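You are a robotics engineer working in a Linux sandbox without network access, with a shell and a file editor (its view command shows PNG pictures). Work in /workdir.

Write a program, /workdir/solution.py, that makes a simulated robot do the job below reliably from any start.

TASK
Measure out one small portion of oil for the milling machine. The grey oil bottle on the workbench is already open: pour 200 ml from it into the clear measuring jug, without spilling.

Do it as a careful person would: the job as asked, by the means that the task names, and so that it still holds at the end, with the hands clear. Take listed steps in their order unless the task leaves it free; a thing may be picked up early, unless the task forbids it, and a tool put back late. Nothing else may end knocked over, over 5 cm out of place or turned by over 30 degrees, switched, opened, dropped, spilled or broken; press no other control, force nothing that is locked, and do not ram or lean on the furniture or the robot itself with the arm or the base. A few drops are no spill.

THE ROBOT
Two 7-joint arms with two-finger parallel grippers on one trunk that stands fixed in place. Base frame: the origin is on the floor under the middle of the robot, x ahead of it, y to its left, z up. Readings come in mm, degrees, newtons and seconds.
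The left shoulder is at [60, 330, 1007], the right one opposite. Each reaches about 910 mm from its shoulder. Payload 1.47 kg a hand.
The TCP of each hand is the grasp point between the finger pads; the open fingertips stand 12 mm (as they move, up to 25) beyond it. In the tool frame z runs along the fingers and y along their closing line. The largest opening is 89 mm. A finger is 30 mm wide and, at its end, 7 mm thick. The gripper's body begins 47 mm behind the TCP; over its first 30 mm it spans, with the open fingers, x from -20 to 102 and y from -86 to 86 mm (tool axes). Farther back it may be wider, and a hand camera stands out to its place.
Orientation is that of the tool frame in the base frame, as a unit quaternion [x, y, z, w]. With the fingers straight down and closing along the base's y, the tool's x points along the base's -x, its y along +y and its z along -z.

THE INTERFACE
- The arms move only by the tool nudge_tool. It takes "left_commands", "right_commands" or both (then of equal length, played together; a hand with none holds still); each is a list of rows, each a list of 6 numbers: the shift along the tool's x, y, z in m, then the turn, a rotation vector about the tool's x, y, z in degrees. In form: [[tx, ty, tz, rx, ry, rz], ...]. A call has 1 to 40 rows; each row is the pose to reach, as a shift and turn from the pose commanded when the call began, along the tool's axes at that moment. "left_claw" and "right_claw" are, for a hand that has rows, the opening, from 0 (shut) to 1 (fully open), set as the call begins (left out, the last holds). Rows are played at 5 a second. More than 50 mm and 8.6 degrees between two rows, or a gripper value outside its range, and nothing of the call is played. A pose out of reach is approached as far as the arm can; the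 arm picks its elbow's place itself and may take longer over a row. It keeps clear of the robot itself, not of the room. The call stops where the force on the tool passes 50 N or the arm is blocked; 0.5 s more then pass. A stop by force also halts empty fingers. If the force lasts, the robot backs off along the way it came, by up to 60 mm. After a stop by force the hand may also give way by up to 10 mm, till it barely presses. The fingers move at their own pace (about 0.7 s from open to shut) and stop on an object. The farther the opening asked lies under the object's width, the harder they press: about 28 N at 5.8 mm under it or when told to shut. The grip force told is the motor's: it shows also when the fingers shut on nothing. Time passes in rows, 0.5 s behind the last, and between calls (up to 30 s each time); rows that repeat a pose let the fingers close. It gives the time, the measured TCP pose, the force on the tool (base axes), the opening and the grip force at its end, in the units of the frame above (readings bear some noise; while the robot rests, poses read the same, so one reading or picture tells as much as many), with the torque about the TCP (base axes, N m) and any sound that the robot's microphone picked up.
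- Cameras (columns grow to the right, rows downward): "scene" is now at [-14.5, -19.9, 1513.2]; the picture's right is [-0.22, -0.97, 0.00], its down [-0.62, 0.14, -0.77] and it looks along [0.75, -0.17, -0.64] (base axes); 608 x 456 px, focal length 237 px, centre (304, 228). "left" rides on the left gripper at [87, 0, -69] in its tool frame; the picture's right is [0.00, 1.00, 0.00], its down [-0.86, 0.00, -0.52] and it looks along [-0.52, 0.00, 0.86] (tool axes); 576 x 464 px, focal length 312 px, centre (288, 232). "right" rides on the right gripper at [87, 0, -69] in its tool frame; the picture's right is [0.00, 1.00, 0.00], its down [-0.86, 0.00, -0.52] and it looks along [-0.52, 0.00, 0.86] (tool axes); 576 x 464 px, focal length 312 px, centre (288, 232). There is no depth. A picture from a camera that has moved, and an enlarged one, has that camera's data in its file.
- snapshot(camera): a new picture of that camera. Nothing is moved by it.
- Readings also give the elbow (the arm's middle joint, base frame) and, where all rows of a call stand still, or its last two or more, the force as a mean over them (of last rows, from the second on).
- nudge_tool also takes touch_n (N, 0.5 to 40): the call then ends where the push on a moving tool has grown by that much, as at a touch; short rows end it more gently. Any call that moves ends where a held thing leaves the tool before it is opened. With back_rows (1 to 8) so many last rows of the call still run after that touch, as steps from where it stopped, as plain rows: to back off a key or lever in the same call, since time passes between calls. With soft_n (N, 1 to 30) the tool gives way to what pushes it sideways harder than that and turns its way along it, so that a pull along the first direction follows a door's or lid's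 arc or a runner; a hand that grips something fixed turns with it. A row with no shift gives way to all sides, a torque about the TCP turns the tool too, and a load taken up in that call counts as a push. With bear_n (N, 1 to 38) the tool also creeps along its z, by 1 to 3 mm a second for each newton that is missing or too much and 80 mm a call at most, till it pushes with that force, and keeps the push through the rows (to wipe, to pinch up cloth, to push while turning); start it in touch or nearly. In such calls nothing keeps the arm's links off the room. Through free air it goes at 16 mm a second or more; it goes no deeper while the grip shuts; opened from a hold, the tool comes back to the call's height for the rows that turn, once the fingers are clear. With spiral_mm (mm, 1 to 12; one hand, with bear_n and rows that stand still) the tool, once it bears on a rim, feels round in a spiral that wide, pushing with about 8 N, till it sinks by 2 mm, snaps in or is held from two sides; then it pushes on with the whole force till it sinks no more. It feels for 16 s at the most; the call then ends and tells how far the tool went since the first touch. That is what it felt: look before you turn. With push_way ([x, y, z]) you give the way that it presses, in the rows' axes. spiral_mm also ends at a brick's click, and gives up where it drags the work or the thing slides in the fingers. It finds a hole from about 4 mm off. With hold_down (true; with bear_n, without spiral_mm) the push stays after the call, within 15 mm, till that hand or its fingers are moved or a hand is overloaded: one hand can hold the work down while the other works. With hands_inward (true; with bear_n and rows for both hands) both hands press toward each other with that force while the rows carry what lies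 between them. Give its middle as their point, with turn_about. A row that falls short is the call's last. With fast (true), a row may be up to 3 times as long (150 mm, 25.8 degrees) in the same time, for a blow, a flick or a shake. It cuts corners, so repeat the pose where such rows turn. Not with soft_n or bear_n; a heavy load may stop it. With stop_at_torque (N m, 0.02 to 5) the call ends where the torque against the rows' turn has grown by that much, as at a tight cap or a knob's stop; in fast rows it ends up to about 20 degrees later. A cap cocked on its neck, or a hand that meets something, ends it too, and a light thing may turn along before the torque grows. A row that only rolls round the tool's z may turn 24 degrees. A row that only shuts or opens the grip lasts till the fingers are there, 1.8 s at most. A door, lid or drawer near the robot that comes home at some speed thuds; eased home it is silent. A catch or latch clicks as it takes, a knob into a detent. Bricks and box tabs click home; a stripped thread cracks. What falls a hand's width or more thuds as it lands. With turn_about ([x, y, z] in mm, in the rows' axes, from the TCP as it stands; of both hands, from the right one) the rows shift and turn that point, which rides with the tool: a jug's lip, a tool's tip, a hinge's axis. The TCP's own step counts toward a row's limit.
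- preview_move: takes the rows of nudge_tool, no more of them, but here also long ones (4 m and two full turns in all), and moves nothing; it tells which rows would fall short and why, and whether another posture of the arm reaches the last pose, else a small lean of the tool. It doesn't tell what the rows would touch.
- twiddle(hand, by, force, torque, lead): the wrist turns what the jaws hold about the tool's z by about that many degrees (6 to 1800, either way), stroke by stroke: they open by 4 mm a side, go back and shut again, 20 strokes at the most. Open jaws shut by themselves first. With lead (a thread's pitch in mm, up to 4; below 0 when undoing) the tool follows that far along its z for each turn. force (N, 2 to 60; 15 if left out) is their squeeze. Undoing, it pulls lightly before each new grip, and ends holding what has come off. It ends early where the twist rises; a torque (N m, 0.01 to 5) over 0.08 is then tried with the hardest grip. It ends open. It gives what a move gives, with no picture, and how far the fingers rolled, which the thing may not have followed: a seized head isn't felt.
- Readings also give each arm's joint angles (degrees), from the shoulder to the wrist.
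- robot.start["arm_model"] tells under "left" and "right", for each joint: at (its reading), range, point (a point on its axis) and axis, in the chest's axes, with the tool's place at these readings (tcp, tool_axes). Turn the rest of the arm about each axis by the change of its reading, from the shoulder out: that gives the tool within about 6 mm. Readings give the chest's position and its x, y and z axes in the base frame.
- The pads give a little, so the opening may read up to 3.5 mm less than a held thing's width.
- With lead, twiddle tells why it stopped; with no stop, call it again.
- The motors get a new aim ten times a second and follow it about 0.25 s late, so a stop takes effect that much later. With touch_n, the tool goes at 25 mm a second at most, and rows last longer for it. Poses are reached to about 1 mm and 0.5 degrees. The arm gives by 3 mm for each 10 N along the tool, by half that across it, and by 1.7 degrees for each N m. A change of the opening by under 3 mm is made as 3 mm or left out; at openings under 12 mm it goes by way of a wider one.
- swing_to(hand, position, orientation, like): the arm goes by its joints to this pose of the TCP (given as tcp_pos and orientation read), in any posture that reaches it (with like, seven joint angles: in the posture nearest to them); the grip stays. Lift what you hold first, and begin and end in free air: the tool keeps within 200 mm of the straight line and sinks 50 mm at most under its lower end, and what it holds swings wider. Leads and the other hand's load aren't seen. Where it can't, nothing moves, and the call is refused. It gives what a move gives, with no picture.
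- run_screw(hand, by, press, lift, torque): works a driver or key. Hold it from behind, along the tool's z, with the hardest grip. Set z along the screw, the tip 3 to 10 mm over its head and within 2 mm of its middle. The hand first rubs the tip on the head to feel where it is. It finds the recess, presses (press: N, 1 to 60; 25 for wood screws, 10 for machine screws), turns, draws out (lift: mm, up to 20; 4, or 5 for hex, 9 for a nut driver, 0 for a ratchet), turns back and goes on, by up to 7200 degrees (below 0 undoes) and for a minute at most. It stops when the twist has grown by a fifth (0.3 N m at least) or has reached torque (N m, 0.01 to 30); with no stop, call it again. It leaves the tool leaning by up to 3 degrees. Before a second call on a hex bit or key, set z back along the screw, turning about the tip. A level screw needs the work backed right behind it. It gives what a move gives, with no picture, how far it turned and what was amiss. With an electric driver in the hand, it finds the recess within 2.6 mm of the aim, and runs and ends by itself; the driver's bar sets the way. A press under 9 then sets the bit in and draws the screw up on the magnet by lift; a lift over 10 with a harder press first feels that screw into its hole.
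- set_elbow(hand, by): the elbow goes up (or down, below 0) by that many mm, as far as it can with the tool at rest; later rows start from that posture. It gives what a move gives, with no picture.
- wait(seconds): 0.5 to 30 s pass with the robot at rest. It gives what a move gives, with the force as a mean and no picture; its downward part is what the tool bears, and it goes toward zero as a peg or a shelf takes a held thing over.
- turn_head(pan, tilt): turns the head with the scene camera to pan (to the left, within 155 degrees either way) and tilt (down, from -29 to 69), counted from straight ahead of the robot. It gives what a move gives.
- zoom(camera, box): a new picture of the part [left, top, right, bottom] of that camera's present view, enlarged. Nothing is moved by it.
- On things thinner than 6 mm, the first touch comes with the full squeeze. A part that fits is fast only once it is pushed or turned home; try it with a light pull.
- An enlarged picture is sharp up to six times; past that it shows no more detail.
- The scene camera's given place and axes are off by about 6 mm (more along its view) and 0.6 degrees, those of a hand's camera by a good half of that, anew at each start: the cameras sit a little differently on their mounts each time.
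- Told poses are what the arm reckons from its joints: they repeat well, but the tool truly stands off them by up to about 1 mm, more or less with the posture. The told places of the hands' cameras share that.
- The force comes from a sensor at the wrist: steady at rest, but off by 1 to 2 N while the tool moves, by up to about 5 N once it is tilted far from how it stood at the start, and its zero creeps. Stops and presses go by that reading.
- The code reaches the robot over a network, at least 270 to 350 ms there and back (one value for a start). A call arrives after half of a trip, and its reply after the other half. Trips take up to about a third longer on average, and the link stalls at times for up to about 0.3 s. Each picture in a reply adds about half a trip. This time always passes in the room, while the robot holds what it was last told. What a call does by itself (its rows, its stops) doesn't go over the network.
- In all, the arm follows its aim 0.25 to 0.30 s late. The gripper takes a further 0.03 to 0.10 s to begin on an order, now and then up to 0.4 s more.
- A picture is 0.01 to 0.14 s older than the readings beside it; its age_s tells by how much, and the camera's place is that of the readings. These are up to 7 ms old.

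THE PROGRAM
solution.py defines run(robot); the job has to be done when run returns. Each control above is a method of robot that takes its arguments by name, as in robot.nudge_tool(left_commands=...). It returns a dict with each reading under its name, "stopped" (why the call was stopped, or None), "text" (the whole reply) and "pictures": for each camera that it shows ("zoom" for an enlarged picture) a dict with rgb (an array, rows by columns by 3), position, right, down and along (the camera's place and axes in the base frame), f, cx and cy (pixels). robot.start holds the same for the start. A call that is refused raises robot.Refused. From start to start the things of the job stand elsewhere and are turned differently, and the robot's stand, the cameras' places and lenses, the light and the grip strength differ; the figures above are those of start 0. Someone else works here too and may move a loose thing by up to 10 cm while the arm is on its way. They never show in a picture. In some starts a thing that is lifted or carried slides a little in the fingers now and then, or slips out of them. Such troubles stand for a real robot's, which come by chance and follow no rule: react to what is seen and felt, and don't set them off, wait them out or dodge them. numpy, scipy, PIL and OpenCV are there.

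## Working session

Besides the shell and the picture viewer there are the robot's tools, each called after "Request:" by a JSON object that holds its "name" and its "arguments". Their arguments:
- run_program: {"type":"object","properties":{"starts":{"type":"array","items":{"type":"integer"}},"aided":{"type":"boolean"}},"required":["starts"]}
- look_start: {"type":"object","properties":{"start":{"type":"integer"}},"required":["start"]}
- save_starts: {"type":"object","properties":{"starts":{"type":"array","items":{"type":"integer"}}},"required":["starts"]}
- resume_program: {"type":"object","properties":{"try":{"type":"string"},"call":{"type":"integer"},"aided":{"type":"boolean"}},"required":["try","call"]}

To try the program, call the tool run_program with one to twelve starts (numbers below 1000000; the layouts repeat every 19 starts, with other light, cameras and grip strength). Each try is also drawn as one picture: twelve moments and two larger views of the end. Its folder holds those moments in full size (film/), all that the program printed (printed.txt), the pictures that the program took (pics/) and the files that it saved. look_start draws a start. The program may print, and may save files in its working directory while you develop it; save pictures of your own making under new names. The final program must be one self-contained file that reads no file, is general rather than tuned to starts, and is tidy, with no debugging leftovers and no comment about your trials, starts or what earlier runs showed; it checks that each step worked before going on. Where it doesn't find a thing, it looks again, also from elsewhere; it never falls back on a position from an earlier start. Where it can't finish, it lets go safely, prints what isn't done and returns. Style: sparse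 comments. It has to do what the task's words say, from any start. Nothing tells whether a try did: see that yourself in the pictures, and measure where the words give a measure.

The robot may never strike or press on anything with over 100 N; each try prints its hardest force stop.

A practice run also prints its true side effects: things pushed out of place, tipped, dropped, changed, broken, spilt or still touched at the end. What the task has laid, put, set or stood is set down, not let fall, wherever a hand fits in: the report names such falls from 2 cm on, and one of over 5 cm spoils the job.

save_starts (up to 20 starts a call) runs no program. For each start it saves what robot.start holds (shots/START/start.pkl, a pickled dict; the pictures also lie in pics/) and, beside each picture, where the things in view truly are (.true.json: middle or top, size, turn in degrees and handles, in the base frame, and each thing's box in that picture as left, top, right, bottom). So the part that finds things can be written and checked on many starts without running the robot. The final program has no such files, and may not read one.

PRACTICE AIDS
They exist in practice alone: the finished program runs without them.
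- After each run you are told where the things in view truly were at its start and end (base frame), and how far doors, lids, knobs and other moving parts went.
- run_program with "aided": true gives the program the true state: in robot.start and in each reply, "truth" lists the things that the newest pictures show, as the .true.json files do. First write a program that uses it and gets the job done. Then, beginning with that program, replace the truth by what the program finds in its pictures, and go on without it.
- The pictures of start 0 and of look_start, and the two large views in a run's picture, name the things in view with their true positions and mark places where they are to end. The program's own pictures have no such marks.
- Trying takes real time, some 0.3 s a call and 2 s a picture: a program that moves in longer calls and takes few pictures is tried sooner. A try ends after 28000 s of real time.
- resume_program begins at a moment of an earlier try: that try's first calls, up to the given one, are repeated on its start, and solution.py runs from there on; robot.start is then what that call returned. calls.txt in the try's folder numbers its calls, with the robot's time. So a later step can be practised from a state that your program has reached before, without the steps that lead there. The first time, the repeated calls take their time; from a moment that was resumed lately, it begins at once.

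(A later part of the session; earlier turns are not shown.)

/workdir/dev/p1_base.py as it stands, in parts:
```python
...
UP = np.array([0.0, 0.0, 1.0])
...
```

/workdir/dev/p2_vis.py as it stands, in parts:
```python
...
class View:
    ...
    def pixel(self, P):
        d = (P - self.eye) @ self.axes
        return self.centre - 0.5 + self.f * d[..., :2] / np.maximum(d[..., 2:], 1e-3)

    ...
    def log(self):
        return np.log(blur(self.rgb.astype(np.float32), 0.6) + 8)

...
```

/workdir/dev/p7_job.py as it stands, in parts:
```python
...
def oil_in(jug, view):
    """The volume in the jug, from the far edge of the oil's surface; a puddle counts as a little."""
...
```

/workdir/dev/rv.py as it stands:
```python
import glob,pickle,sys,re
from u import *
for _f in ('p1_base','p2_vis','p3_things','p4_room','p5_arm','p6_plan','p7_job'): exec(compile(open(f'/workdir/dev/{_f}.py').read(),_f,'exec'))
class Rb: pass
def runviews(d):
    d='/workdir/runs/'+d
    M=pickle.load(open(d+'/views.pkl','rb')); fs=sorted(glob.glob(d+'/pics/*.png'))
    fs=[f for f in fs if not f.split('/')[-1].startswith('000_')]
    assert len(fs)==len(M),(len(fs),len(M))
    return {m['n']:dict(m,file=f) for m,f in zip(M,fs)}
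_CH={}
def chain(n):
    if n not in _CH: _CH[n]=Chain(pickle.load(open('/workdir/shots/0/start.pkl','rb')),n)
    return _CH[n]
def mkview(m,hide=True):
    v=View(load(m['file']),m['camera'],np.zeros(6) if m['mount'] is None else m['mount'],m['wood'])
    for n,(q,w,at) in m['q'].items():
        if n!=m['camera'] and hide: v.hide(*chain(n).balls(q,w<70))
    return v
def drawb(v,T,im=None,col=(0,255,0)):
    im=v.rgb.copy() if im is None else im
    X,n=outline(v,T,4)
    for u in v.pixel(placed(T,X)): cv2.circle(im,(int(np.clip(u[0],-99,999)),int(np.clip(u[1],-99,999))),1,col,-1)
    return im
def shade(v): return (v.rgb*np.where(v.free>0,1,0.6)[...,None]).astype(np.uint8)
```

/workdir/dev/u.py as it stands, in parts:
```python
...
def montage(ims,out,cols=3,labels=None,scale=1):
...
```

Request:
{"name": "run_program", "arguments": {"starts": [3,8,11,16,19,20,21,22,23,24,25,26], "aided": true}}

```text
start 3: the program ran to its end; ended at 187 s after 149 calls; force stops 0; side effects: spilled 11 ml, which were soaked up; picture: runs/027_start3/film.png
truly, at the start (base frame, mm): way oil bottle middle [727.0, 46.0, 991.0], turned 121.0 degrees; measuring jug middle [798.0, 254.0, 954.0], turned -91.0 degrees
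truly, at the end (base frame, mm): way oil bottle middle [730.0, 45.0, 991.0], turned 122.0 degrees; measuring jug middle [798.0, 254.0, 953.0], turned -90.0 degrees; deburring stone middle [710.0, -340.0, 892.0], turned 0.0 degrees
truly, parts that move: parts scale tare button slides from 0 (shut) to 2 (open) mm: -0 at the start, -0 to -0 on the way, -0 at the end; spray button slides from 0 (shut) to 4 (open) mm: -0 at the start, -0 to -0 on the way, -0 at the end; left workbench drawer slides from 0 (shut) to 465 (open) mm: 0 at the start, 0 to 0 on the way, 0 at the end
Done: about 209 ml of oil are in the jug.

start 8: the program ran to its end; ended at 258 s after 193 calls; force stops 0; side effects: spilled 10 ml, which were soaked up; picture: runs/027_start8/film.png
truly, at the start (base frame, mm): way oil bottle middle [625.0, -143.0, 991.0], turned -151.0 degrees; measuring jug middle [748.0, 104.0, 954.0], turned -91.0 degrees
truly, at the end (base frame, mm): way oil bottle middle [623.0, -145.0, 991.0], turned -152.0 degrees; measuring jug middle [748.0, 104.0, 953.0], turned -90.0 degrees; deburring stone middle [660.0, -490.0, 892.0], turned 0.0 degrees; job card middle [650.0, -300.0, 881.0], turned -90.0 degrees
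truly, parts that move: spray button slides from 0 (shut) to 4 (open) mm: -0 at the start, -0 to -0 on the way, -0 at the end; left workbench drawer slides from 0 (shut) to 465 (open) mm: 0 at the start, 0 to 0 on the way, 0 at the end
Done: about 202 ml of oil are in the jug.

start 11: the program ran to its end; ended at 263 s after 208 calls; force stops 0; side effects: way oil tipped; spilled 327 ml or g; something was spilt; picture: runs/027_start11/film.png
truly, at the start (base frame, mm): way oil bottle middle [591.0, -120.0, 991.0], turned 99.0 degrees; measuring jug middle [748.0, 154.0, 954.0], turned -91.0 degrees
truly, at the end (base frame, mm): way oil bottle middle [774.0, 340.0, 914.0], turned 95.0 degrees; measuring jug middle [748.0, 154.0, 954.0], turned -91.0 degrees; deburring stone middle [660.0, -440.0, 892.0], turned 0.0 degrees; job card middle [650.0, -250.0, 881.0], turned -90.0 degrees
truly, parts that move: spray button slides from 0 (shut) to 4 (open) mm: -0 at the start, -0 to -0 on the way, -0 at the end; left workbench drawer slides from 0 (shut) to 465 (open) mm: 0 at the start, 0 to 0 on the way, 0 at the end; gauge probe slides from 0 (shut) to 40 (open) mm: -0 at the start, -0 to -0 on the way, -0 at the end; right workbench drawer slides from 0 (shut) to 465 (open) mm: 0 at the start, 0 to 0 on the way, 0 at the end; parts scale tare button slides from 0 (shut) to 2 (open) mm: -0 at the start, -0 to -0 on the way, -0 at the end
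Setback: the left arm was held up (stopped in row 9 (left hand): the held thing left the tool; the commanded pose is now the measured one).
Setback: no standing bottle is seen.
Setback: no standing bottle is seen.
Setback: no standing bottle is seen.
Setback: no standing bottle is seen.
Setback: the bottle isn't where it was.
Setback: no standing bottle is seen.
Setback: no standing bottle is seen.
Not done: only about 0 ml of oil are in the jug.
Not done: the bottle may not be back in its place.

start 16: the program ran to its end; ended at 264 s after 199 calls; force stops 0; side effects: spilled 10 ml, which were soaked up; picture: runs/027_start16/film.png
truly, at the start (base frame, mm): way oil bottle middle [721.0, -121.0, 991.0], turned 108.0 degrees; measuring jug middle [748.0, 154.0, 954.0], turned -91.0 degrees
truly, at the end (base frame, mm): way oil bottle middle [725.0, -121.0, 991.0], turned 108.0 degrees; measuring jug middle [748.0, 155.0, 953.0], turned -90.0 degrees; deburring stone middle [660.0, -440.0, 892.0], turned 0.0 degrees; job card middle [650.0, -250.0, 881.0], turned -90.0 degrees
truly, parts that move: spray button slides from 0 (shut) to 4 (open) mm: -0 at the start, -0 to -0 on the way, -0 at the end; left workbench drawer slides from 0 (shut) to 465 (open) mm: 0 at the start, 0 to 0 on the way, 0 at the end; spray bottle trigger turns from 0 (shut) to 20 (open) degrees: -0 at the start, -0 to -0 on the way, -0 at the end
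Done: about 195 ml of oil are in the jug.

start 19: the program ran to its end; ended at 172 s after 141 calls; force stops 0; side effects: spilled 11 ml, which were soaked up; picture: runs/027_start19/film.png
truly, at the start (base frame, mm): way oil bottle middle [645.0, -163.0, 991.0], turned -64.0 degrees; measuring jug middle [798.0, 54.0, 954.0], turned -91.0 degrees
truly, at the end (base frame, mm): way oil bottle middle [646.0, -166.0, 991.0], turned -62.0 degrees; measuring jug middle [798.0, 54.0, 953.0], turned -90.0 degrees; job card middle [700.0, -350.0, 881.0], turned -90.0 degrees; deburring stone middle [710.0, -540.0, 892.0], turned 0.0 degrees
truly, parts that move: spray button slides from 0 (shut) to 4 (open) mm: -0 at the start, -0 to -0 on the way, -0 at the end; left workbench drawer slides from 0 (shut) to 465 (open) mm: 0 at the start, 0 to 0 on the way, 0 at the end
Done: about 205 ml of oil are in the jug.

start 20: the program ran to its end; ended at 304 s after 232 calls; force stops 0; side effects: spilled 10 ml, which were soaked up; picture: runs/027_start20/film.png
truly, at the start (base frame, mm): way oil bottle middle [561.0, -144.0, 991.0], turned -43.0 degrees; measuring jug middle [698.0, 104.0, 954.0], turned -91.0 degrees
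truly, at the end (base frame, mm): way oil bottle middle [555.0, -145.0, 991.0], turned -49.0 degrees; measuring jug middle [698.0, 104.0, 953.0], turned -90.0 degrees; deburring stone middle [610.0, -490.0, 892.0], turned 0.0 degrees; job card middle [600.0, -300.0, 881.0], turned -90.0 degrees; microfibre cloth middle [700.0, 319.0, 883.0], its own corners [[536.0, 488.0, 884.0], [534.0, 165.0, 883.0], [854.0, 155.0, 883.0], [859.0, 479.0, 883.0]], 100% lying open
truly, parts that move: spray button slides from 0 (shut) to 4 (open) mm: -0 at the start, -0 to -0 on the way, -0 at the end; left workbench drawer slides from 0 (shut) to 465 (open) mm: 0 at the start, 0 to 0 on the way, 0 at the end; spray bottle trigger turns from 0 (shut) to 20 (open) degrees: -0 at the start, -0 to -0 on the way, -0 at the end
Setback: the left arm was held up (out of reach).
Setback: the left arm was held up (out of reach).
Setback: the left arm was held up (out of reach).
Setback: the left arm was held up (out of reach).
Done: about 200 ml of oil are in the jug.

start 21: the program ran to its end; ended at 272 s after 216 calls; force stops 0; side effects: spilled 11 ml, which were soaked up; picture: runs/027_start21/film.png
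truly, at the start (base frame, mm): way oil bottle middle [838.0, -241.0, 991.0], turned -5.0 degrees; measuring jug middle [698.0, 104.0, 954.0], turned -91.0 degrees
truly, at the end (base frame, mm): way oil bottle middle [843.0, -240.0, 991.0], turned -6.0 degrees; measuring jug middle [698.0, 104.0, 953.0], turned -90.0 degrees; deburring stone middle [610.0, -490.0, 892.0], turned 0.0 degrees; job card middle [600.0, -300.0, 881.0], turned -90.0 degrees; microfibre cloth middle [700.0, 319.0, 883.0], its own corners [[536.0, 488.0, 884.0], [534.0, 164.0, 883.0], [854.0, 155.0, 883.0], [859.0, 479.0, 883.0]], 100% lying open
truly, parts that move: spray button slides from 0 (shut) to 4 (open) mm: -0 at the start, -0 to -0 on the way, -0 at the end; spray bottle trigger turns from 0 (shut) to 20 (open) degrees: -0 at the start, -0 to -0 on the way, -0 at the end; left workbench drawer slides from 0 (shut) to 465 (open) mm: 0 at the start, 0 to 0 on the way, 0 at the end
Done: about 204 ml of oil are in the jug.

start 22: the program ran to its end; ended at 169 s after 143 calls; force stops 0; side effects: spilled 10 ml, which were soaked up; picture: runs/027_start22/film.png
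truly, at the start (base frame, mm): way oil bottle middle [727.0, 46.0, 991.0], turned 121.0 degrees; measuring jug middle [798.0, 254.0, 954.0], turned -91.0 degrees
truly, at the end (base frame, mm): way oil bottle middle [726.0, 46.0, 991.0], turned 121.0 degrees; measuring jug middle [798.0, 254.0, 953.0], turned -90.0 degrees; deburring stone middle [710.0, -340.0, 892.0], turned 0.0 degrees
truly, parts that move: parts scale tare button slides from 0 (shut) to 2 (open) mm: -0 at the start, -0 to -0 on the way, -0 at the end; spray button slides from 0 (shut) to 4 (open) mm: -0 at the start, -0 to -0 on the way, -0 at the end; left workbench drawer slides from 0 (shut) to 465 (open) mm: 0 at the start, 0 to 0 on the way, 0 at the end
Done: about 201 ml of oil are in the jug.

start 23: the program ran to its end; ended at 279 s after 216 calls; force stops 0; side effects: spilled 11 ml, which were soaked up; picture: runs/027_start23/film.png
truly, at the start (base frame, mm): way oil bottle middle [745.0, -146.0, 991.0], turned -120.0 degrees; measuring jug middle [748.0, 104.0, 954.0], turned -91.0 degrees
truly, at the end (base frame, mm): way oil bottle middle [745.0, -146.0, 991.0], turned -121.0 degrees; measuring jug middle [748.0, 104.0, 953.0], turned -90.0 degrees; deburring stone middle [660.0, -490.0, 892.0], turned 0.0 degrees; job card middle [650.0, -300.0, 881.0], turned -90.0 degrees
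truly, parts that move: spray button slides from 0 (shut) to 4 (open) mm: -0 at the start, -0 to -0 on the way, -0 at the end; left workbench drawer slides from 0 (shut) to 465 (open) mm: 0 at the start, 0 to 0 on the way, 0 at the end; spray bottle trigger turns from 0 (shut) to 20 (open) degrees: -0 at the start, -0 to -0 on the way, -0 at the end
Done: about 202 ml of oil are in the jug.

start 24: the program ran to its end; ended at 252 s after 213 calls; force stops 0; side effects: spilled 11 ml, which were soaked up; picture: runs/027_start24/film.png
truly, at the start (base frame, mm): way oil bottle middle [654.0, 63.0, 991.0], turned -107.0 degrees; measuring jug middle [748.0, 254.0, 954.0], turned -91.0 degrees
truly, at the end (base frame, mm): way oil bottle middle [654.0, 62.0, 991.0], turned -106.0 degrees; measuring jug middle [748.0, 254.0, 953.0], turned -90.0 degrees; deburring stone middle [660.0, -340.0, 892.0], turned 0.0 degrees; parts scale tare button middle [634.0, -605.0, 899.0], slid to -0.0 (shut 0.0, open 2.0)
truly, parts that move: parts scale tare button slides from 0 (shut) to 2 (open) mm: -0 at the start, -0 to -0 on the way, -0 at the end; spray button slides from 0 (shut) to 4 (open) mm: -0 at the start, -0 to -0 on the way, -0 at the end; left workbench drawer slides from 0 (shut) to 465 (open) mm: 0 at the start, 0 to 0 on the way, 0 at the end
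Done: about 208 ml of oil are in the jug.

start 25: the program ran to its end; ended at 257 s after 214 calls; force stops 0; side effects: spilled 11 ml, which were soaked up; picture: runs/027_start25/film.png
truly, at the start (base frame, mm): way oil bottle middle [676.0, -21.0, 991.0], turned -98.0 degrees; measuring jug middle [798.0, 204.0, 954.0], turned -91.0 degrees
truly, at the end (base frame, mm): way oil bottle middle [677.0, -23.0, 991.0], turned -99.0 degrees; measuring jug middle [798.0, 205.0, 953.0], turned -90.0 degrees; deburring stone middle [710.0, -390.0, 892.0], turned 0.0 degrees
truly, parts that move: spray button slides from 0 (shut) to 4 (open) mm: -0 at the start, -0 to -0 on the way, -0 at the end; left workbench drawer slides from 0 (shut) to 465 (open) mm: 0 at the start, 0 to 0 on the way, 0 at the end
Done: about 199 ml of oil are in the jug.

start 26: the program ran to its end; ended at 219 s after 177 calls; force stops 0; side effects: spilled 11 ml, which were soaked up; picture: runs/027_start26/film.png
truly, at the start (base frame, mm): way oil bottle middle [613.0, -6.0, 991.0], turned -4.0 degrees; measuring jug middle [648.0, 204.0, 954.0], turned -91.0 degrees; parts scale tare button middle [534.0, -655.0, 899.0], slid to -0.0 (shut 0.0, open 2.0); deburring stone middle [560.0, -390.0, 892.0], turned 0.0 degrees
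truly, at the end (base frame, mm): way oil bottle middle [610.0, -6.0, 991.0], turned -4.0 degrees; measuring jug middle [648.0, 205.0, 953.0], turned -90.0 degrees; deburring stone middle [560.0, -390.0, 892.0], turned 0.0 degrees; microfibre cloth middle [650.0, 419.0, 883.0], its own corners [[486.0, 588.0, 884.0], [484.0, 265.0, 883.0], [804.0, 255.0, 883.0], [809.0, 579.0, 883.0]], 100% lying open; job card middle [550.0, -200.0, 881.0], turned -90.0 degrees; parts scale middle [620.0, -600.0, 889.0], turned -90.0 degrees
truly, parts that move: parts scale tare button slides from 0 (shut) to 2 (open) mm: -0 at the start, -0 to -0 on the way, -0 at the end; spray button slides from 0 (shut) to 4 (open) mm: -0 at the start, -0 to -0 on the way, -0 at the end; left workbench drawer slides from 0 (shut) to 465 (open) mm: 0 at the start, 0 to 0 on the way, 0 at the end
Done: about 204 ml of oil are in the jug.
```

```bash
cd /workdir/dev; ls ../runs/027_start22 | head -20; grep -E "^(dose|final)" ../runs/027_start22/log.txt | cut -c1-60 | tr '\n' ';'; cat > y5.py <<'E'
from rv import *
V=runviews('027_start22')
ims=[];lab=[]
for n,m in V.items():
    if m['camera']=='scene' and m['jug'] is not None and m['f']>1000:
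        v=mkview(m,False)
        if np.abs(v.pixel(m['jug'][:3,3]+110*UP)-[304,228]).max()>25: continue
        c=v.pixel(m['jug'][:3,3]+[-10,50,10]).astype(int)
        im=v.rgb[max(c[1]-110,0):c[1]+90,max(c[0]-190,0):c[0]+170]
        ims.append(np.clip(im*1.5,0,255).astype(np.uint8));lab.append('%d t%.0f %.0fml'%(n,m['time'],oil_in(m['jug'],v)))
print(len(ims))
k=np.linspace(8,len(ims)-1,16).round().astype(int)
montage([ims[i] for i in k],'/tmp/a.png',4,[lab[i] for i in k],1.0)
E
python y5.py
```

```text
calls.txt
film
film.png
log.txt
pics
printed.txt
room0.pkl
solution.py
views.pkl
dose 76.7 71.85 850.0 0.0 [ 0.   0.3 -7.2];dose 78.2 73.79 820.0 0.0 [ 0.   0.5 -7.1];dose 79.8 75.37 790.0 0.0 [ 0.1  0.4 -7.2];dose 81.4 76.59 760.0 0.0 [ 0.3  0.4 -7.3];dose 82.9 77.58 730.0 0.0 [ 0.   0.2 -7.3];dose 84.5 78.57 700.0 0.0 [ 0.2  0.3 -7.2];dose 86.0 79.37 670.0 2.29 [ 0.   0.5 -7.4];dose 87.6 80.02 640.62 10.31 [ 0.   0.6 -7.4];dose 89.1 80.62 613.61 17.92 [ 0.   0.3 -7.3];dose 90.7 81.15 589.23 24.58 [ 0.   0.4 -7. ];dose 92.2 81.67 565.91 29.41 [ 0.2  0.4 -7.1];dose 93.8 82.2 541.73 44.11 [ 0.   0.4 -6.7];dose 95.3 82.69 519.22 59.47 [ 0.1  0.3 -6.4];dose 97.0 83.12 500.08 81.23 [ 0.   0.5 -6.5];dose 98.5 83.35 489.63 100.03 [-0.1  0.4 -6.2];dose 100.1 83.42 486.38 117.7 [ 0.   0.4 -6. ];dose 101.6 83.38 488.23 126.95 [ 0.1  0.4 -6. ];dose 103.2 83.36 488.99 129.3 [ 0.   0.3 -5.9];dose 104.8 83.48 483.63 142.92 [ 0.1  0.4 -5.9];dose 106.3 83.6 477.95 151.73 [ 0.2  0.4 -5.8];dose 107.8 83.65 475.84 158.91 [ 0.2  0.4 -5.7];dose 109.4 83.65 475.79 166.79 [ 0.1  0.4 -5.7];dose 110.9 83.69 474.0 166.07 [ 0.2  0.4 -5.6];dose 112.5 83.79 469.64 176.59 [ 0.1  0.4 -5.6];dose 114.0 83.88 465.35 177.15 [ 0.   0.4 -5.7];dose 115.6 83.99 460.16 182.71 [ 0.2  0.4 -5.6];dose 117.1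 84.09 455.71 186.93 [-0.1  0.3 -5.5];dose 118.7 84.22 450.04 196.26 [-0.1  0.3 -5.5];dose 124.9 62.22 470.04 201.44 [ 0.   0.5 -5.5];final 199.75;40
```

View /tmp/a.png

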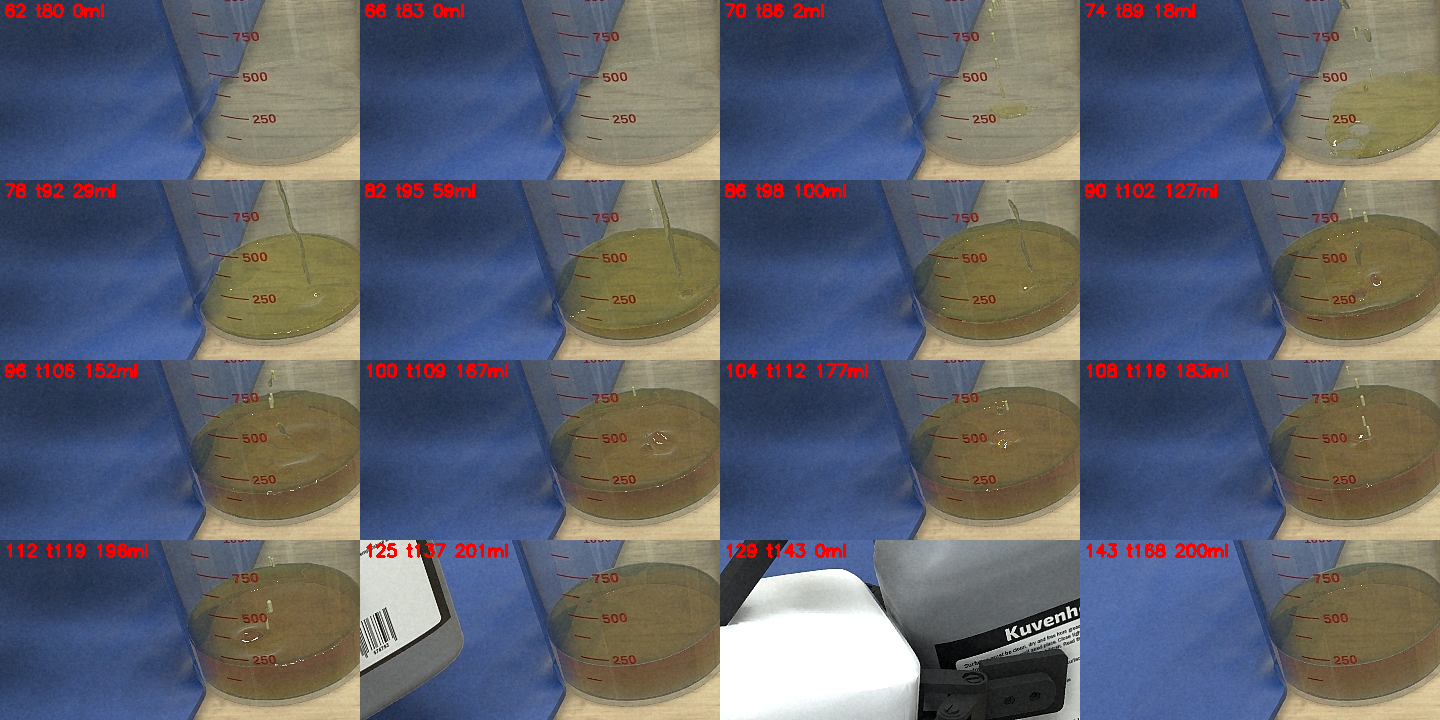

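```bash
cd /workdir/runs; for d in $(ls -d 00[2-9]* 01* 02[0-6]*); do n=$(grep -c "^dose" $d/log.txt 2>/dev/null); [ "${n:-0}" -gt 0 ] && echo $d $(grep "^dose" $d/log.txt | awk '{if($5>1&&!a)a=$2; if($5>30&&!c)c=$2; b=$2; v=$5} END{print "first",a,"30ml",c,"last",b,"dur",b-c,"ml",v}') end $(tail -1 $d/calls.txt | cut -c1-40); done; for d in 027*; do echo $d $(grep "^dose" $d/log.txt | awk '{if($5>1&&!a)a=$2; if($5>30&&!c)c=$2; if($3>70){b=$2; v=$5}} END{print "first",a,"30ml",c,"last",b,"dur",b-c,"ml",v}') $(grep ^final $d/log.txt); done; ls 003_start0 004_start1 005_start1 006_start1; head -c 600 00[3-6]*/printed.txt
```

```text
010_start10 first 76.1 30ml 82.6 last 93.7 dur 11.1 ml 181.47 end 106 138.3 s zoom
010_start11 first 121.9 30ml 128.1 last 141.3 dur 13.2 ml 189.36 end 210 284.8 s swing_to
010_start12 first 79.1 30ml 85.5 last 96.3 dur 10.8 ml 183.57 end 107 140.2 s zoom
010_start13 first 124.5 30ml 130.6 last 142.9 dur 12.3 ml 184.79 end 173 231.3 s swing_to
010_start14 first 123.8 30ml 130.2 last 139.8 dur 9.6 ml 172.05 end 166 229.1 s swing_to
010_start15 first 78.7 30ml 84.9 last 97.2 dur 12.3 ml 181.81 end 111 142.9 s zoom
010_start16 first 124.9 30ml 130.1 last 141.9 dur 11.8 ml 175.94 end 165 233.2 s swing_to
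010_start3 first 153.6 30ml 158.7 last 167.8 dur 9.1 ml 161.34 end 155 216.9 s zoom
010_start6 first 129.0 30ml 135.5 last 145.2 dur 9.7 ml 172.8 end 166 236.7 s swing_to
010_start7 first 82.9 30ml 87.9 last 97.7 dur 9.8 ml 171.89 end 111 146.0 s zoom
010_start8 first 122.0 30ml 127.1 last 138.9 dur 11.8 ml 181.04 end 158 226.2 s swing_to
010_start9 first 83.8 30ml 88.9 last 97.5 dur 8.6 ml 153.67 end 103 144.1 s zoom
011_start1 first 81.1 30ml 88.4 last 98.7 dur 10.3 ml 173.15 end 83 103.6 s snapshot
011_start10 first 78.5 30ml 86.9 last 95.8 dur 8.9 ml 161.71 end 102 141.2 s snapshot
011_start12 first 111.5 30ml 117.8 last 127.4 dur 9.6 ml 172.61 end 124 172.2 s snapshot
011_start15 first 110.2 30ml 114.8 last 130.0 dur 15.2 ml 193.64 end 132 173.3 s snapshot
011_start7 first 82.0 30ml 88.5 last 88.5 dur 0 ml 38.57 end 69 119.2 s snapshot
011_start9 first 118.1 30ml 123.5 last 131.9 dur 8.4 ml 162.13 end 122 178.2 s snapshot
022_start1 first 215.1 30ml 221.5 last 231.0 dur 9.5 ml 171.93 end 202 279.9 s zoom
027_start11 first 30ml last dur 0 ml final 0.0
027_start16 first 138.7 30ml 145.4 last 167.3 dur 21.9 ml 184.8 final 197.85
027_start19 first 86.9 30ml 93.5 last 123.2 dur 29.7 ml 195.48 final 203.68
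027_start20 first 218.5 30ml 223.7 last 250.5 dur 26.8 ml 194.89 final 202.06
027_start21 first 145.9 30ml 150.9 last 179.5 dur 28.6 ml 195.19 final 202.04
027_start22 first 86.0 30ml 93.8 last 118.7 dur 24.9 ml 196.26 final 199.75
027_start23 first 143.7 30ml 146.8 last 175.4 dur 28.6 ml 189.85 final 200.8
027_start24 first 126.5 30ml 132.5 last 162.2 dur 29.7 ml 197.93 final 208.11
027_start25 first 133.1 30ml 138.4 last 166.8 dur 28.4 ml 196.06 final 199.16
027_start26 first 89.3 30ml 93.9 last 120.6 dur 26.7 ml 197.17 final 208.72
027_start3 first 101.3 30ml 108.0 last 135.4 dur 27.4 ml 192.47 final 214.96
027_start8 first 131.8 30ml 138.4 last 164.1 dur 25.7 ml 196.45 final 203.15
003_start0:
calls.txt
film
film.png
pics
printed.txt
solution.py

004_start1:
calls.txt
film
film.png
pics
printed.txt
solution.py

005_start1:
calls.txt
film
film.png
pics
printed.txt
solution.py

006_start1:
calls.txt
film
film.png
pics
printed.txt
solution.py
==> 003_start0/printed.txt <==
[{'name': 'way oil bottle', 'centre': [645.0, -163.0, 991.0], 'size': [117.0, 58.0, 223.0], 'yaw': -64.0, 'tilt': 0, 'foot_top_z': [880.0, 1103.0]}, {'name': 'measuring jug', 'centre': [798.0, 54.0, 954.0], 'size': [173.0, 120.0, 145.0], 'yaw': -91.0, 'tilt': 2, 'foot_top_z': [878.0, 1030.0], 'handles': [[798.0, -26.0, 958.0]]}]
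swing right 3.2 (np.float64(0.424264068711891), np.float64(0.189371226996636)) [ -8.7 -51.1  -6.3 143.3  16.9  30.1 -25.5] None
time: 3.2
left_tcp_pos: [298.5, 116.8, 1269.2]
left_orientation: [-0.001, 1.0, 0.0, 0.0]
left_wrist_force: [0.2, 0.1, 0.0]
left_moment: [-0.0
==> 004_start1/printed.txt <==
posture [  1.  -50.2 -17.5 143.1  30.5  38.  -52.9] 303.4680602101066 37.926415771971364
swing right 2.6 [0.7 0.3] [  1.2 -50.2 -17.8 143.   30.   38.1 -52.3] None
posture [ 38.  -12.2   5.3 143.7  -0.4 -26.6   1.5] 149.0569381927013 37.3237970770482
swing left 6.4 [0.7 0.1] [ 39.  -12.1   4.3 143.7   0.  -26.6   1.1] None
{'stopped': None, 'text': 'every row is in reach', 'every row is in reach': '', 'truth': [{'name': 'way oil bottle', 'centre': [561.0, -144.0, 991.0], 'size': [117.0, 58.0, 223.0], 'yaw': -43.0, 'tilt': 0, 'foot_top_z': [880.0, 1103.0]}, {'name': 'measuring jug', 'centre': [
==> 005_start1/printed.txt <==
dict_keys(['stopped', 'text', 'time', 'left_tcp_pos', 'left_orientation', 'left_wrist_force', 'left_moment', 'left_grip_width', 'left_finger_force', 'left_joint angles', 'left_elbow', 'right_tcp_pos', 'right_orientation', 'right_wrist_force', 'right_moment', 'right_grip_width', 'right_finger_force', 'right_joint angles', 'right_elbow', "right joints allow a turn about the tool's z of", 'chest position', 'chest axes', 'head pan, tilt', 'truth', 'pictures', 'arm_model'])
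rows right 38.9 [0.4 0.1] [   9.7   -4.6   26.9  144.7  174.3   40.8 -174.1] None [68.2] [-0.1, 0.0, 0.5] [-0.06, 0.06, -0.03]
==> 006_start1/printed.txt <==
rows right 38.4 [0.8 0.1] [   9.8   -6.6   25.6  156.4  175.2   65.9 -174.8] None [69.5] [-0.5, 0.0, 0.2] [0.0, 0.02, -0.02] 88.8 0.1 []
rows left 43.3 [0.8 0.1] [ 26.2  22.8 -22.7 125.3 -14.2 -48.1 -29.5] None [90.3] [-0.2, -0.6, -8.3] [-0.05, 0.18, 0.14] 57.2 27.9 []
rows left 47.8 [0.7 0.1] [ 35.3  29.5 -34.1 123.4  -7.8 -56.7 -56.6] None [70.9] [-0.7, -0.7, -7.1] [-0.09, 0.34, 0.08] 57.2 27.9 []
rows left 48.9 [0.6 0.3] [ 35.5  29.7 -34.3 123.2  -7.6 -56.9 -57.3] None [70.8] [-1.0, -0.7, -8.0] [-0.13, 0.17, 0.08] 57.2 28.0 []
tilt 77.0
rows left 50.9 [0.7 0.2] [ 35.7  30.1 -34.6 123.1  -7.
```

```bash
cd /workdir/runs; grep -vE "^( fit_|dose)" 027_start11/log.txt | awk '/^taken/{f++} f>=2' | cut -c1-230 | head -24; echo; grep -vE "^( fit_|dose)" 027_start20/log.txt | grep -B3 -A1 "^setback" | cut -c1-200
```

```text
taken left side 180
  #69 nudge_tool left 11 96.5 [ 584.6   83.9 1009.1] [  6  20  -3 129 -59 -57  28] F [ 0.6  0.2 -5.6] M [0.06, 0.08, -0.12] 57.4  
 track 70 [32  6 -2] 0.33 [603.1  60.9 997.3] ([605.0, 59.0, 993.0], 127.0, 3)
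  #74 nudge_tool left 11 103.4 [ 561.2  253.6 1058. ] [ -8   8 -12 137 -71 -63  34] F [ 0.7 -0.3 -4.7] M [0.04, 0.06, -0.09] 52.1  
 track 75 [32  6 -2] 0.33 [ 584.4  234.6 1047.5] ([588.0, 232.0, 992.0], 138.0, 1)
   TRUTH microfibre cloth ([756.0, 372.0, 884.0], None, None)
  #78 nudge_tool left 11 108.4 [ 641.4  362.7 1065.5] [ -9  12 -14 133 -50 -53  30] F [-0.5  0.6  5.9] M [-0.38, 0.05, -0.19] 54.9  
 track 79 [32  6 -2] 0.32 [ 670.4  354.4 1055.3] ([644.0, 344.0, 996.0], 149.0, 27)
   TRUTH microfibre cloth ([759.0, 372.0, 884.0], None, None)
  #82 nudge_tool left 11 113.0 [ 792.   324.7 1060.4] [-14  42  -5  79 -74 -47  59] F [ 0.6  0.3 -0.1] M [-0.02, -0.01, -0.07] 0.0 stopped in row 9 (left hand): the held thing left the tool; the commanded pose is now the measured 
setback the left arm was held up (stopped in row 9 (left hand): the held thing left the tool; the commanded pose is now the measured one)
   TRUTH way oil bottle ([753.0, 337.0, 915.0], 96.0, 93)
  #84 nudge_tool left 5 117.2 [ 792.1  324.5 1060.2] [-14  42  -5  79 -74 -47  59] F [ 0.8  0.  -0.2] M [-0.01, -0.01, -0.05] 88.7  
  #85 nudge_tool left 4 118.8 [ 698.1  373.6 1088. ] [-19  26  -9 100 -79 -55  56] F [ 1.1 -0.1 -0.7] M [-0.03, -0.04, -0.04] 88.7  
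  #86 nudge_tool left 5 120.7 [ 697.9  375.1 1217.9] [-17  24 -12  75 -98 -56  90] F [ 1.1  0.1 -0.3] M [-0.01, 0.0, -0.07] 88.7  
  #87 swing_to left 0 123.7 [ 479.3  319.5 1249.9] [ 12 -45  -9 134   0  36  -8] F [0.7 0.2 0. ] M [-0.01, 0.06, -0.02] 88.7  
   TRUTH way oil bottle ([751.0, 337.0, 915.0], 97.0, 93)
setback no standing bottle is seen
   TRUTH way oil bottle ([753.0, 338.0, 915.0], 96.0, 93)
setback no standing bottle is seen
   TRUTH way oil bottle ([755.0, 338.0, 915.0], 96.0, 93)
   TRUTH way oil bottle ([758.0, 338.0, 915.0], 96.0, 93)
   TRUTH way oil bottle ([761.0, 338.0, 915.0], 96.0, 92)
setback no standing bottle is seen

  #44 nudge_tool left 11 65.6 [ 530.9  204.6 1058.6] [ 100   70 -105  160  -20  -67   78] F [-0.2 -0.1 -6.4] M [0.03, 0.14, 0.03] 57.2  
 track 45 [0 0 0] 0.32 [ 554.8  201.4 1080. ] ([558.0, 200.0, 1016.0], -8.0, 5)
  #48 nudge_tool left 11 70.8 [ 670.2  276.2 1050. ] [ 71  72 -91 135 -10 -63  78] F [-1.7 -1.7 19.6] M [-0.17, -0.34, 0.01] 57.2  
setback the left arm was held up (out of reach)
 track 50 [0 0 0] 0.34 [ 693.3  276.4 1072.5] ([686.0, 274.0, 1003.0], 1.0, 27)
landing [559.8 -144.6 880.4 y136.2 t0.0] asked [559.8 -144.6 880.4 y136.2 t0.0] 0.02
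  #52 nudge_tool left 11 77.8 [ 527.6  206.2 1041.8] [  99   72 -102  161  -18  -68   78] F [-0.6 -0.1 -6.5] M [0.03, 0.16, 0.03] 57.2  
setback the left arm was held up (out of reach)
 track 54 [0 0 0] 0.33 [ 551.8  203.4 1062.9] ([555.0, 202.0, 1000.0], -8.0, 2)
--
  #56 nudge_tool left 12 85.0 [ 521.    13.5 1035.6] [112  75 -96 147 -14 -59  82] F [-0.1 -0.1 -6.1] M [0.1, 0.2, 0.03] 57.2  
 track 57 [0 0 0] 0.33 [ 543.1    3.6 1056.9] ([546.0, 1.0, 994.0], -25.0, 1)
  #60 nudge_tool left 12 90.7 [ 542.9 -131.4 1010.9] [ 97  80 -86 121  -6 -67  81] F [ 2.3 -4.5 21.3] M [-0.16, -0.09, -0.13] 57.2  
setback the left arm was held up (out of reach)
 track 62 [38  2  0] 0.32 [ 562.1 -149.9  995.5] ([563.0, -152.0, 991.0], -45.0, 0)
landing [559.8 -144.6 880.4 y136.2 t0.0] asked [559.8 -144.6 880.4 y136.2 t0.0] 0.02
  #64 nudge_tool left 3 96.0 [ 541.5 -124.6 1012.2] [ 98  76 -87 122 -14 -65  82] F [-0.8 -2.2  0.5] M [-0.08, 0.06, -0.03] 57.2  
setback the left arm was held up (out of reach)
 track 66 [42  4  2] 0.28 [ 562.3 -142.1  991.8] ([563.0, -144.0, 992.0], -44.0, 0)
```

```bash
cd /workdir/runs; grep -vE "^( fit_|dose)" 027_start20/log.txt | sed -n 6,22p | cut -c1-190; echo; grep -vE "^( fit_|dose)" 027_start11/log.txt | grep -B7 "^taken" | cut -c1-190; for d in 027_start3 027_start8 027_start16 027_start19 027_start21 027_start22 027_start23 027_start24 027_start25 027_start26; do echo $d $(python3 - $d <<'E'
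import sys,re
o=[]
for l in open(sys.argv[1]+'/log.txt'):
    if l.startswith('taken'): o.append('|'+l.split()[2][0])
    if l.startswith(' track'):
        n=[float(x) for x in re.findall(r'-?\d+\.?\d*',l)]
        o.append('%d(%+.0f)'%(n[1],n[7]-n[10]))
print(' '.join(o))
E
); done
```

```text
pouring_hold True 0.41
  #20 swing_to left 0 33.9 [ 458.7  -53.3 1110.4] [ 116   67 -107  142  -30  -69   83] F [ 0.2 -0.1  0.8] M [0.09, 0.08, -0.01] 88.8  
  #23 nudge_tool left 4 37.6 [465.2 -49.  980.1] [106  79 -84 144  -4 -81  78] F [ 0.5 -0.4  0.6] M [0.07, 0.06, -0.01] 88.8  
  #26 nudge_tool left 2 40.3 [503.4 -90.6 975. ] [102  80 -82 133  -4 -73  78] F [0.2 0.1 0.6] M [0.07, 0.06, -0.02] 88.8  
  #29 nudge_tool left 4 43.2 [ 542.2 -128.9  970.5] [ 97  81 -81 121  -3 -67  78] F [-0.1 -0.2  0.5] M [0.06, 0.05, 0.02] 88.8  
   TRUTH way oil bottle ([560.0, -146.0, 992.0], -44.0, 0)
  #33 nudge_tool left 5 48.6 [ 542.8 -128.2  970.7] [ 97  81 -81 121  -3 -67  78] F [0.6 0.8 0.8] M [0.06, 0.1, 0.04] 57.2  
  #34 nudge_tool left 5 50.5 [ 542.9 -128.5  992.5] [ 97  77 -83 121  -7 -66  78] F [ 0.2  0.  -6.2] M [0.14, 0.13, -0.02] 57.2  
 track 36 [0 0 0] 0.34 [ 560.3 -145.1 1013.8] ([560.0, -147.0, 1013.0], -44.0, 0)
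taken left side 180
  #39 nudge_tool left 11 58.7 [ 528.2   35.5 1040.6] [102  72 -95 146 -15 -72  79] F [ 0.  -0.4 -5.7] M [0.08, 0.14, 0.03] 57.2  
 track 40 [0 0 0] 0.32 [ 549.    23.6 1062.1] ([551.0, 21.0, 997.0], -31.0, 5)
  #44 nudge_tool left 11 65.6 [ 530.9  204.6 1058.6] [ 100   70 -105  160  -20  -67   78] F [-0.2 -0.1 -6.4] M [0.03, 0.14, 0.03] 57.2  
 track 45 [0 0 0] 0.32 [ 554.8  201.4 1080. ] ([558.0, 200.0, 1016.0], -8.0, 5)
  #48 nudge_tool left 11 70.8 [ 670.2  276.2 1050. ] [ 71  72 -91 135 -10 -63  78] F [-1.7 -1.7 19.6] M [-0.17, -0.34, 0.01] 57.2  
setback the left arm was held up (out of reach)
 track 50 [0 0 0] 0.34 [ 693.3  276.4 1072.5] ([686.0, 274.0, 1003.0], 1.0, 27)

  #23 nudge_tool left 4 34.4 [566.6   7.3 997.2] [  16   13    0  120   97   60 -130] F [ 0.5 -0.1 -0.3] M [-0.02, 0.0, -0.06] 88.7  
  #26 nudge_tool left 2 36.8 [576.  -44.4 983.3] [  19   18    3  114  101   55 -132] F [0.3 0.1 0.1] M [0.02, 0.0, -0.05] 88.7  
  #29 nudge_tool left 4 39.4 [588.3 -96.7 968.6] [  22   26    5  106  102   51 -131] F [ 0.2 -0.1  0. ] M [0.02, -0.01, -0.04] 88.7  
   TRUTH way oil bottle ([593.0, -120.0, 992.0], 100.0, 1)
  #33 nudge_tool left 5 44.4 [587.4 -97.3 969. ] [  23   26    5  106  103   51 -132] F [-0.3 -0.1 -0.1] M [0.02, -0.08, -0.05] 57.4  
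  #34 nudge_tool left 5 46.2 [587.6 -96.5 988.2] [  23   24    5  106  101   50 -128] F [ 0.3 -0.3 -6.3] M [0.18, 0.03, -0.05] 57.4  
 track 36 [10 -4  0] 0.3 [ 591.4 -116.6 1000.7] ([593.0, -118.0, 996.0], 101.0, 0)
taken left side 180
--
  #50 swing_to left 0 74.1 [ 552.4    6.2 1128.1] [ 14   7  -2 121 -71 -45  51] F [ 0.7  0.2 -0.1] M [0.0, 0.01, -0.1] 88.7  
  #53 nudge_tool left 4 76.8 [552.5   6.1 997.5] [ 16  21  -2 131 -50 -56  22] F [ 0.6 -0.2  0.1] M [0.03, 0.02, -0.05] 88.7  
  #56 nudge_tool left 2 79.3 [581.8 -38.3 984.1] [ 20  28   1 123 -44 -52  20] F [0.7 0.  0. ] M [0.02, 0.02, -0.08] 88.7  
  #59 nudge_tool left 4 82.0 [612.2 -81.  969.6] [ 22  36   3 112 -41 -48  20] F [0.7 0.1 0. ] M [0.01, 0.02, -0.09] 88.7  
  #63 nudge_tool left 5 86.9 [612.2 -81.3 969.7] [ 22  36   3 112 -41 -48  20] F [ 0.4 -0.6  0. ] M [0.03, -0.06, -0.12] 57.4  
  #64 nudge_tool left 5 88.8 [612.7 -80.9 991.2] [ 20  33   3 111 -44 -45  23] F [ 0.5 -0.2 -6.7] M [0.11, 0.07, -0.05] 57.4  
 track 66 [-2  0  0] 0.34 [ 626.8 -100.9 1014.9] ([629.0, -100.0, 1013.0], 125.0, 0)
taken left side 180
027_start3 0(-0) |s 0(-1) 4(+3) 6(+1) 4(+5) 4(+5) 28(+1) 26(+2) 26(+2) 26(+2)
027_start8 -2(+2) |s 0(+0) -2(+2) |s -2(+1) 2(+6) 8(+7) 10(+3) 10(+3) 6(+8) 8(+5) 8(+4) 8(+5) -2(+2) |s -2(+0)
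027_start16 -2(+4) |n -2(+3) -2(+3) -2(+3) |s 0(+6) 0(+6) 2(+3) 2(+6) 2(+6) 6(+6) 4(+6) 2(+8) 2(+8) 18(+3) |n 18(+3) 16(+5)
027_start19 0(-0) |s 0(-0) 0(-0) -2(+1) 0(-0) -2(+0) -2(+2) -2(+2) -2(+2) -2(+2)
027_start21 0(+2) |n 0(+2) 0(+1) -2(+2) |s 0(+2) -2(+4) -2(+4) 0(+1) -2(+3) -2(+4) -2(+3) -2(+3) -2(+3) 2(-0) |n -2(+3) -2(+3)
027_start22 0(-0) |s 0(-1) 2(-2) 2(-2) 0(-2) -2(+0) 2(-2) 2(-2) 0(-1) -2(+1)
027_start23 0(+1) |n 0(+1) -2(+2) -2(+3) 0(-0) |s 0(-1) 4(+1) 6(-2) 8(+3) 8(+2) 8(+2) 6(+3) 12(+5) 16(+2) 18(+1) 20(-0) 0(+1) |n 0(+0) 0(+1)
027_start24 0(+1) |n 0(+1) 0(+1) -2(+2) |s 0(+1) -2(+2) -2(+3) -2(+2) -2(+3) -2(+2) -2(+3) -2(+3) -2(+3) 0(+2) |n 0(+1) -2(+3)
027_start25 2(-1) |n 2(-0) 0(+1) -2(+1) |s 0(-0) 0(-0) 0(-1) 0(-1) 0(+0) 0(-0) -2(+1) -2(-0) -2(+2) 0(+1) |n 0(+0) 0(+1)
027_start26 -2(+3) |s -2(+3) -2(+2) -2(+1) -2(+2) -2(+0) -2(+1) -2(+1) -2(+1) -2(+2) -2(+4) |s -2(+5) -2(+5)
```

```bash
cd /workdir/runs; for d in 011*; do echo "$d: $(grep -c . $d/log.txt) $(grep -E '^(poured|final)' $d/log.txt | tr '\n' ' ')"; done; diff <(sed -n '/development hooks/,$p' 011_start1/solution.py) ../dev/old/hooks.py | grep '^<' | cut -c1-200 | head -50; grep -l "400" ../dev/exp*.py; grep "^dose" 011_start15/log.txt | cut -c1-50 | tr '\n' ';'
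```

```text
011_start1: 78 
011_start10: 96 poured 184.26 final 181.46 
011_start12: 122 poured 185.14 final 189.39 
011_start15: 133 poured 210.43 final 211.47 
011_start7: 59 
011_start9: 119 poured 181.82 final 185.85 
< class _End(Exception): pass
< _LAY = {1: (561, -144), 7: (613, -6), 9: (539, -13), 12: (541, -59), 10: (559, 133), 15: (657, 17)}
< def _which(job):
<     return min(_LAY, key=lambda k: np.linalg.norm(job.bottle[:2, 3] - _LAY[k]))
< def _shift_jug(job):
<     arm, J = job.arms["left"], job.room.jug
<     R = aim(-50, 45)
<     T = pose(R, J[:3, 3] + 139 * J[:3, 2] + 56 * flat(220) - 6 * flat(-50))
<     above = shifted(T, 70 * UP)
<     qs = arm.chain.elbow_up(np.array([above]), SEEDS[:1])
<     _log("jug pose", qs[0], job.plan.clearance(arm, qs, job.bottle))
<     job.swing(arm, above, qs[0])
<     arm.grip(0.4)
<     job.eyes.snap("left")
<     arm.go(line(arm.T, T, 10))
<     job.eyes.snap("left"); job.jug_view()
<     arm.rest(1); f0 = arm.force
<     arm.grip(0)
<     arm.go(line(arm.T, shifted(T, 12 * UP), 4))
<     arm.rest(1); _log("jug weight", arm.force - f0, arm.width); job.jug_view()
<     arm.go(line(arm.T, shifted(T, [0, -32, 12]), 8))
<     arm.play(line(arm.T, shifted(T, [0, -32, -8]), 0.8), touch_n=2.5)
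<     job.jug_view()
<     arm.grip(0.4)
<     arm.go(line(arm.T, shifted(arm.T, 70 * UP), 15))
<     arm.grip(1)
<     job.room.jug = shifted(J, [0, -32, 0])
<     job.park(arm)
<     job.room.jug = find_jug(job.jug_view(), job.room.level, job.room.jug)
< _sv = Job.survey
< def _survey(self, attempt):
<     global TARGET_ML
<     _sv(self, attempt)
<     if attempt == 0:
<         self.which = _which(self)
<         if self.which in (9, 12, 15): _shift_jug(self)
<         if self.which == 7: TARGET_ML = 50.0
< Job.survey = _survey
< _ds = Job.dose
< def _dose(self, c):
<     _ds(self, c - 60)
<     if self.which in (1, 7):
<         if self.which == 7: self.hold.arm.rest(25)
<         _log("end", self.read()); raise _End
< Job.dose = _dose
< _run2 = run
< def run(robot):
<     try: _run2(robot)
<     except _End: pass
<     j = _JOB[0]; j.eyes.zoom(j.room.jug[:3, 3] + [0, 130, 0], 150); j.eyes.snap("left")
dose 104.1 81.44 576.32 0.0 0.0 [-1.   3.6 -6.5];dose 105.6 82.1 546.32 0.0 0.0 [-1.   3.5 -6.7];dose 107.1 82.76 516.32 0.0 0.0 [-0.8  3.7 -6.6];dose 108.7 83.42 486.32 0.73 0.24 [-1.   3.6 -6.6];dose 110.2 84.08 456.32 10.0 3.23 [-0.9  3.7 -6.4];dose 111.7 84.85 421.32 19.27 6.18 [-0.7  3.7 -6.7;dose 113.2 85.62 386.32 24.9 4.97 [-1.1  3.7 -6.6];dose 114.8 86.39 351.32 33.95 4.73 [-1.2  3.9 -6.3;dose 116.3 87.16 316.32 54.87 9.67 [-1.2  3.7 -6.1;dose 117.8 87.83 285.82 84.52 16.86 [-1.1  3.9 -5.;dose 119.3 88.25 266.85 105.68 16.94 [-1.1  3.9 -5;dose 120.9 88.43 258.65 133.15 15.69 [-1.3  3.8 -5;dose 122.5 88.41 259.74 152.73 14.7 [-1.4  3.8 -5.;dose 124.0 88.35 262.32 162.11 9.34 [-1.2  3.9 -5.;dose 125.5 88.44 258.33 172.3 6.52 [-1.   4.  -5.1;dose 127.0 88.62 250.12 175.11 4.33 [-1.1  4.  -4.;dose 128.5 88.87 238.62 185.59 4.43 [-1.   3.9 -4.;dose 130.0 89.12 227.26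 193.64 6.18 [-1.2  3.6 -4.;
```

```bash
cd /workdir/runs; grep -vE "^( fit_)" 027_start3/log.txt | awk '/^taken/{f++} f>=1' | grep -v "^dose" | grep -v "nudge_tool left 1 " | cut -c1-170 | head -24
```

```text
taken left side 180
  #40 nudge_tool left 12 58.6 [ 626.   220.7 1012.9] [-15  31   0 109 -84 -66  42] F [ 0.8  0.6 -5.5] M [0.3, 0.23, -0.16] 57.3  
 track 41 [0 0 0] 0.31 [ 639.9  201.2 1034.4] ([640.0, 201.0, 1035.0], 125.0, 0)
  #45 nudge_tool left 12 66.3 [ 658.   391.2 1028.6] [-24  26  -6 114 -73 -60  41] F [ 0.6  0.9 -5.1] M [0.18, 0.39, -0.15] 57.3  
 track 46 [ 4  0 -2] 0.32 [ 679.7  379.6 1045.2] ([681.0, 378.0, 1042.0], 152.0, 2)
  #49 nudge_tool left 12 72.5 [ 830.6  425.6 1032.6] [-22  55  -3  60 -80 -44  68] F [ 0.6  0.9 -4.6] M [0.15, 0.49, -0.15] 57.3  
 track 50 [ 6  0 -2] 0.33 [ 853.2  417.4 1048.1] ([855.0, 417.0, 1047.0], 160.0, 0)
  #53 nudge_tool left 13 78.5 [ 811.8  371.9 1114.4] [ -5  34 -14  89 -51 -38   3] F [ 0.5  0.1 -5.1] M [-0.02, 0.49, -0.04] 57.3  
 track 54 [ 4 -4 -2] 0.31 [ 826.4  353.4 1126.7] ([834.0, 356.0, 1122.0], 160.0, 44)
  #57 nudge_tool left 11 84.0 [ 823.3  392.6 1081.3] [  3  43 -26  90 -34 -48 -31] F [ 0.6 -0.1 -4.3] M [-0.04, 0.57, 0.01] 57.3  
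  #119 nudge_tool left 8 138.6 [ 821.9  389.8 1088.1] [  1  40 -23  90 -37 -45 -24] F [ 0.6  0.8 -2.8] M [-0.1, 0.51, -0.11] 57.3  
  #122 nudge_tool left 5 145.1 [ 814.9  372.7 1112.9] [ -6  35 -13  89 -50 -38   1] F [ 0.7  0.5 -2.5] M [-0.05, 0.52, -0.08] 57.3  
 track 123 [ 4 -4 -2] 0.32 [ 829.4  354.2 1125.3] ([837.0, 356.0, 1120.0], 160.0, 44)
  #125 nudge_tool left 12 149.8 [ 834.1  423.8 1032.7] [-23  56  -1  58 -83 -43  69] F [ 0.7  0.6 -2.5] M [0.14, 0.45, -0.11] 56.8  
 track 126 [28  6 -8] 0.33 [ 861.5  413.9 1023.1] ([863.0, 413.0, 1022.0], 160.0, 7)
landing [728.9 47.0 879.8 y122.0 t0.0] asked [728.9 47.0 879.8 y122.0 t0.0] 0.02
  #128 nudge_tool left 12 155.0 [ 654.2  369.7 1077.2] [-23  14  -2 125 -59 -53  35] F [ 0.7  0.5 -2.8] M [0.14, 0.43, -0.12] 56.8  
 track 129 [26  6 -8] 0.32 [ 682.   359.7 1070.3] ([684.0, 359.0, 1068.0], 160.0, 5)
  #132 nudge_tool left 12 160.6 [ 619.1  193.8 1053.9] [ -8  11   9 140 -31 -55  13] F [ 0.9  0.3 -3. ] M [0.19, 0.4, -0.09] 56.8  
 track 133 [26  6 -8] 0.32 [ 645.7  180.3 1048.3] ([647.0, 179.0, 1046.0], 153.0, 3)
  #137 nudge_tool left 12 167.7 [ 713.    72.7 1017.2] [ -9  50  16  82 -79 -53  43] F [ 1.   0.9 -3. ] M [0.36, 0.25, -0.19] 56.8  
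 track 138 [26  6 -8] 0.34 [ 728.9   47.3 1012.8] ([730.0, 45.0, 1011.0], 122.0, 0)
  #142 nudge_tool left 32 176.3 [713.6  72.5 998.1] [ -9  52  16  83 -78 -54  40] F [ 1.2  0.1 -0.5] M [0.27, 0.12, -0.11] 56.8 stopped in row 20 (left hand): the force o
   TRUTH way oil bottle ([730.0, 45.0, 991.0], 122.0, 0)
```

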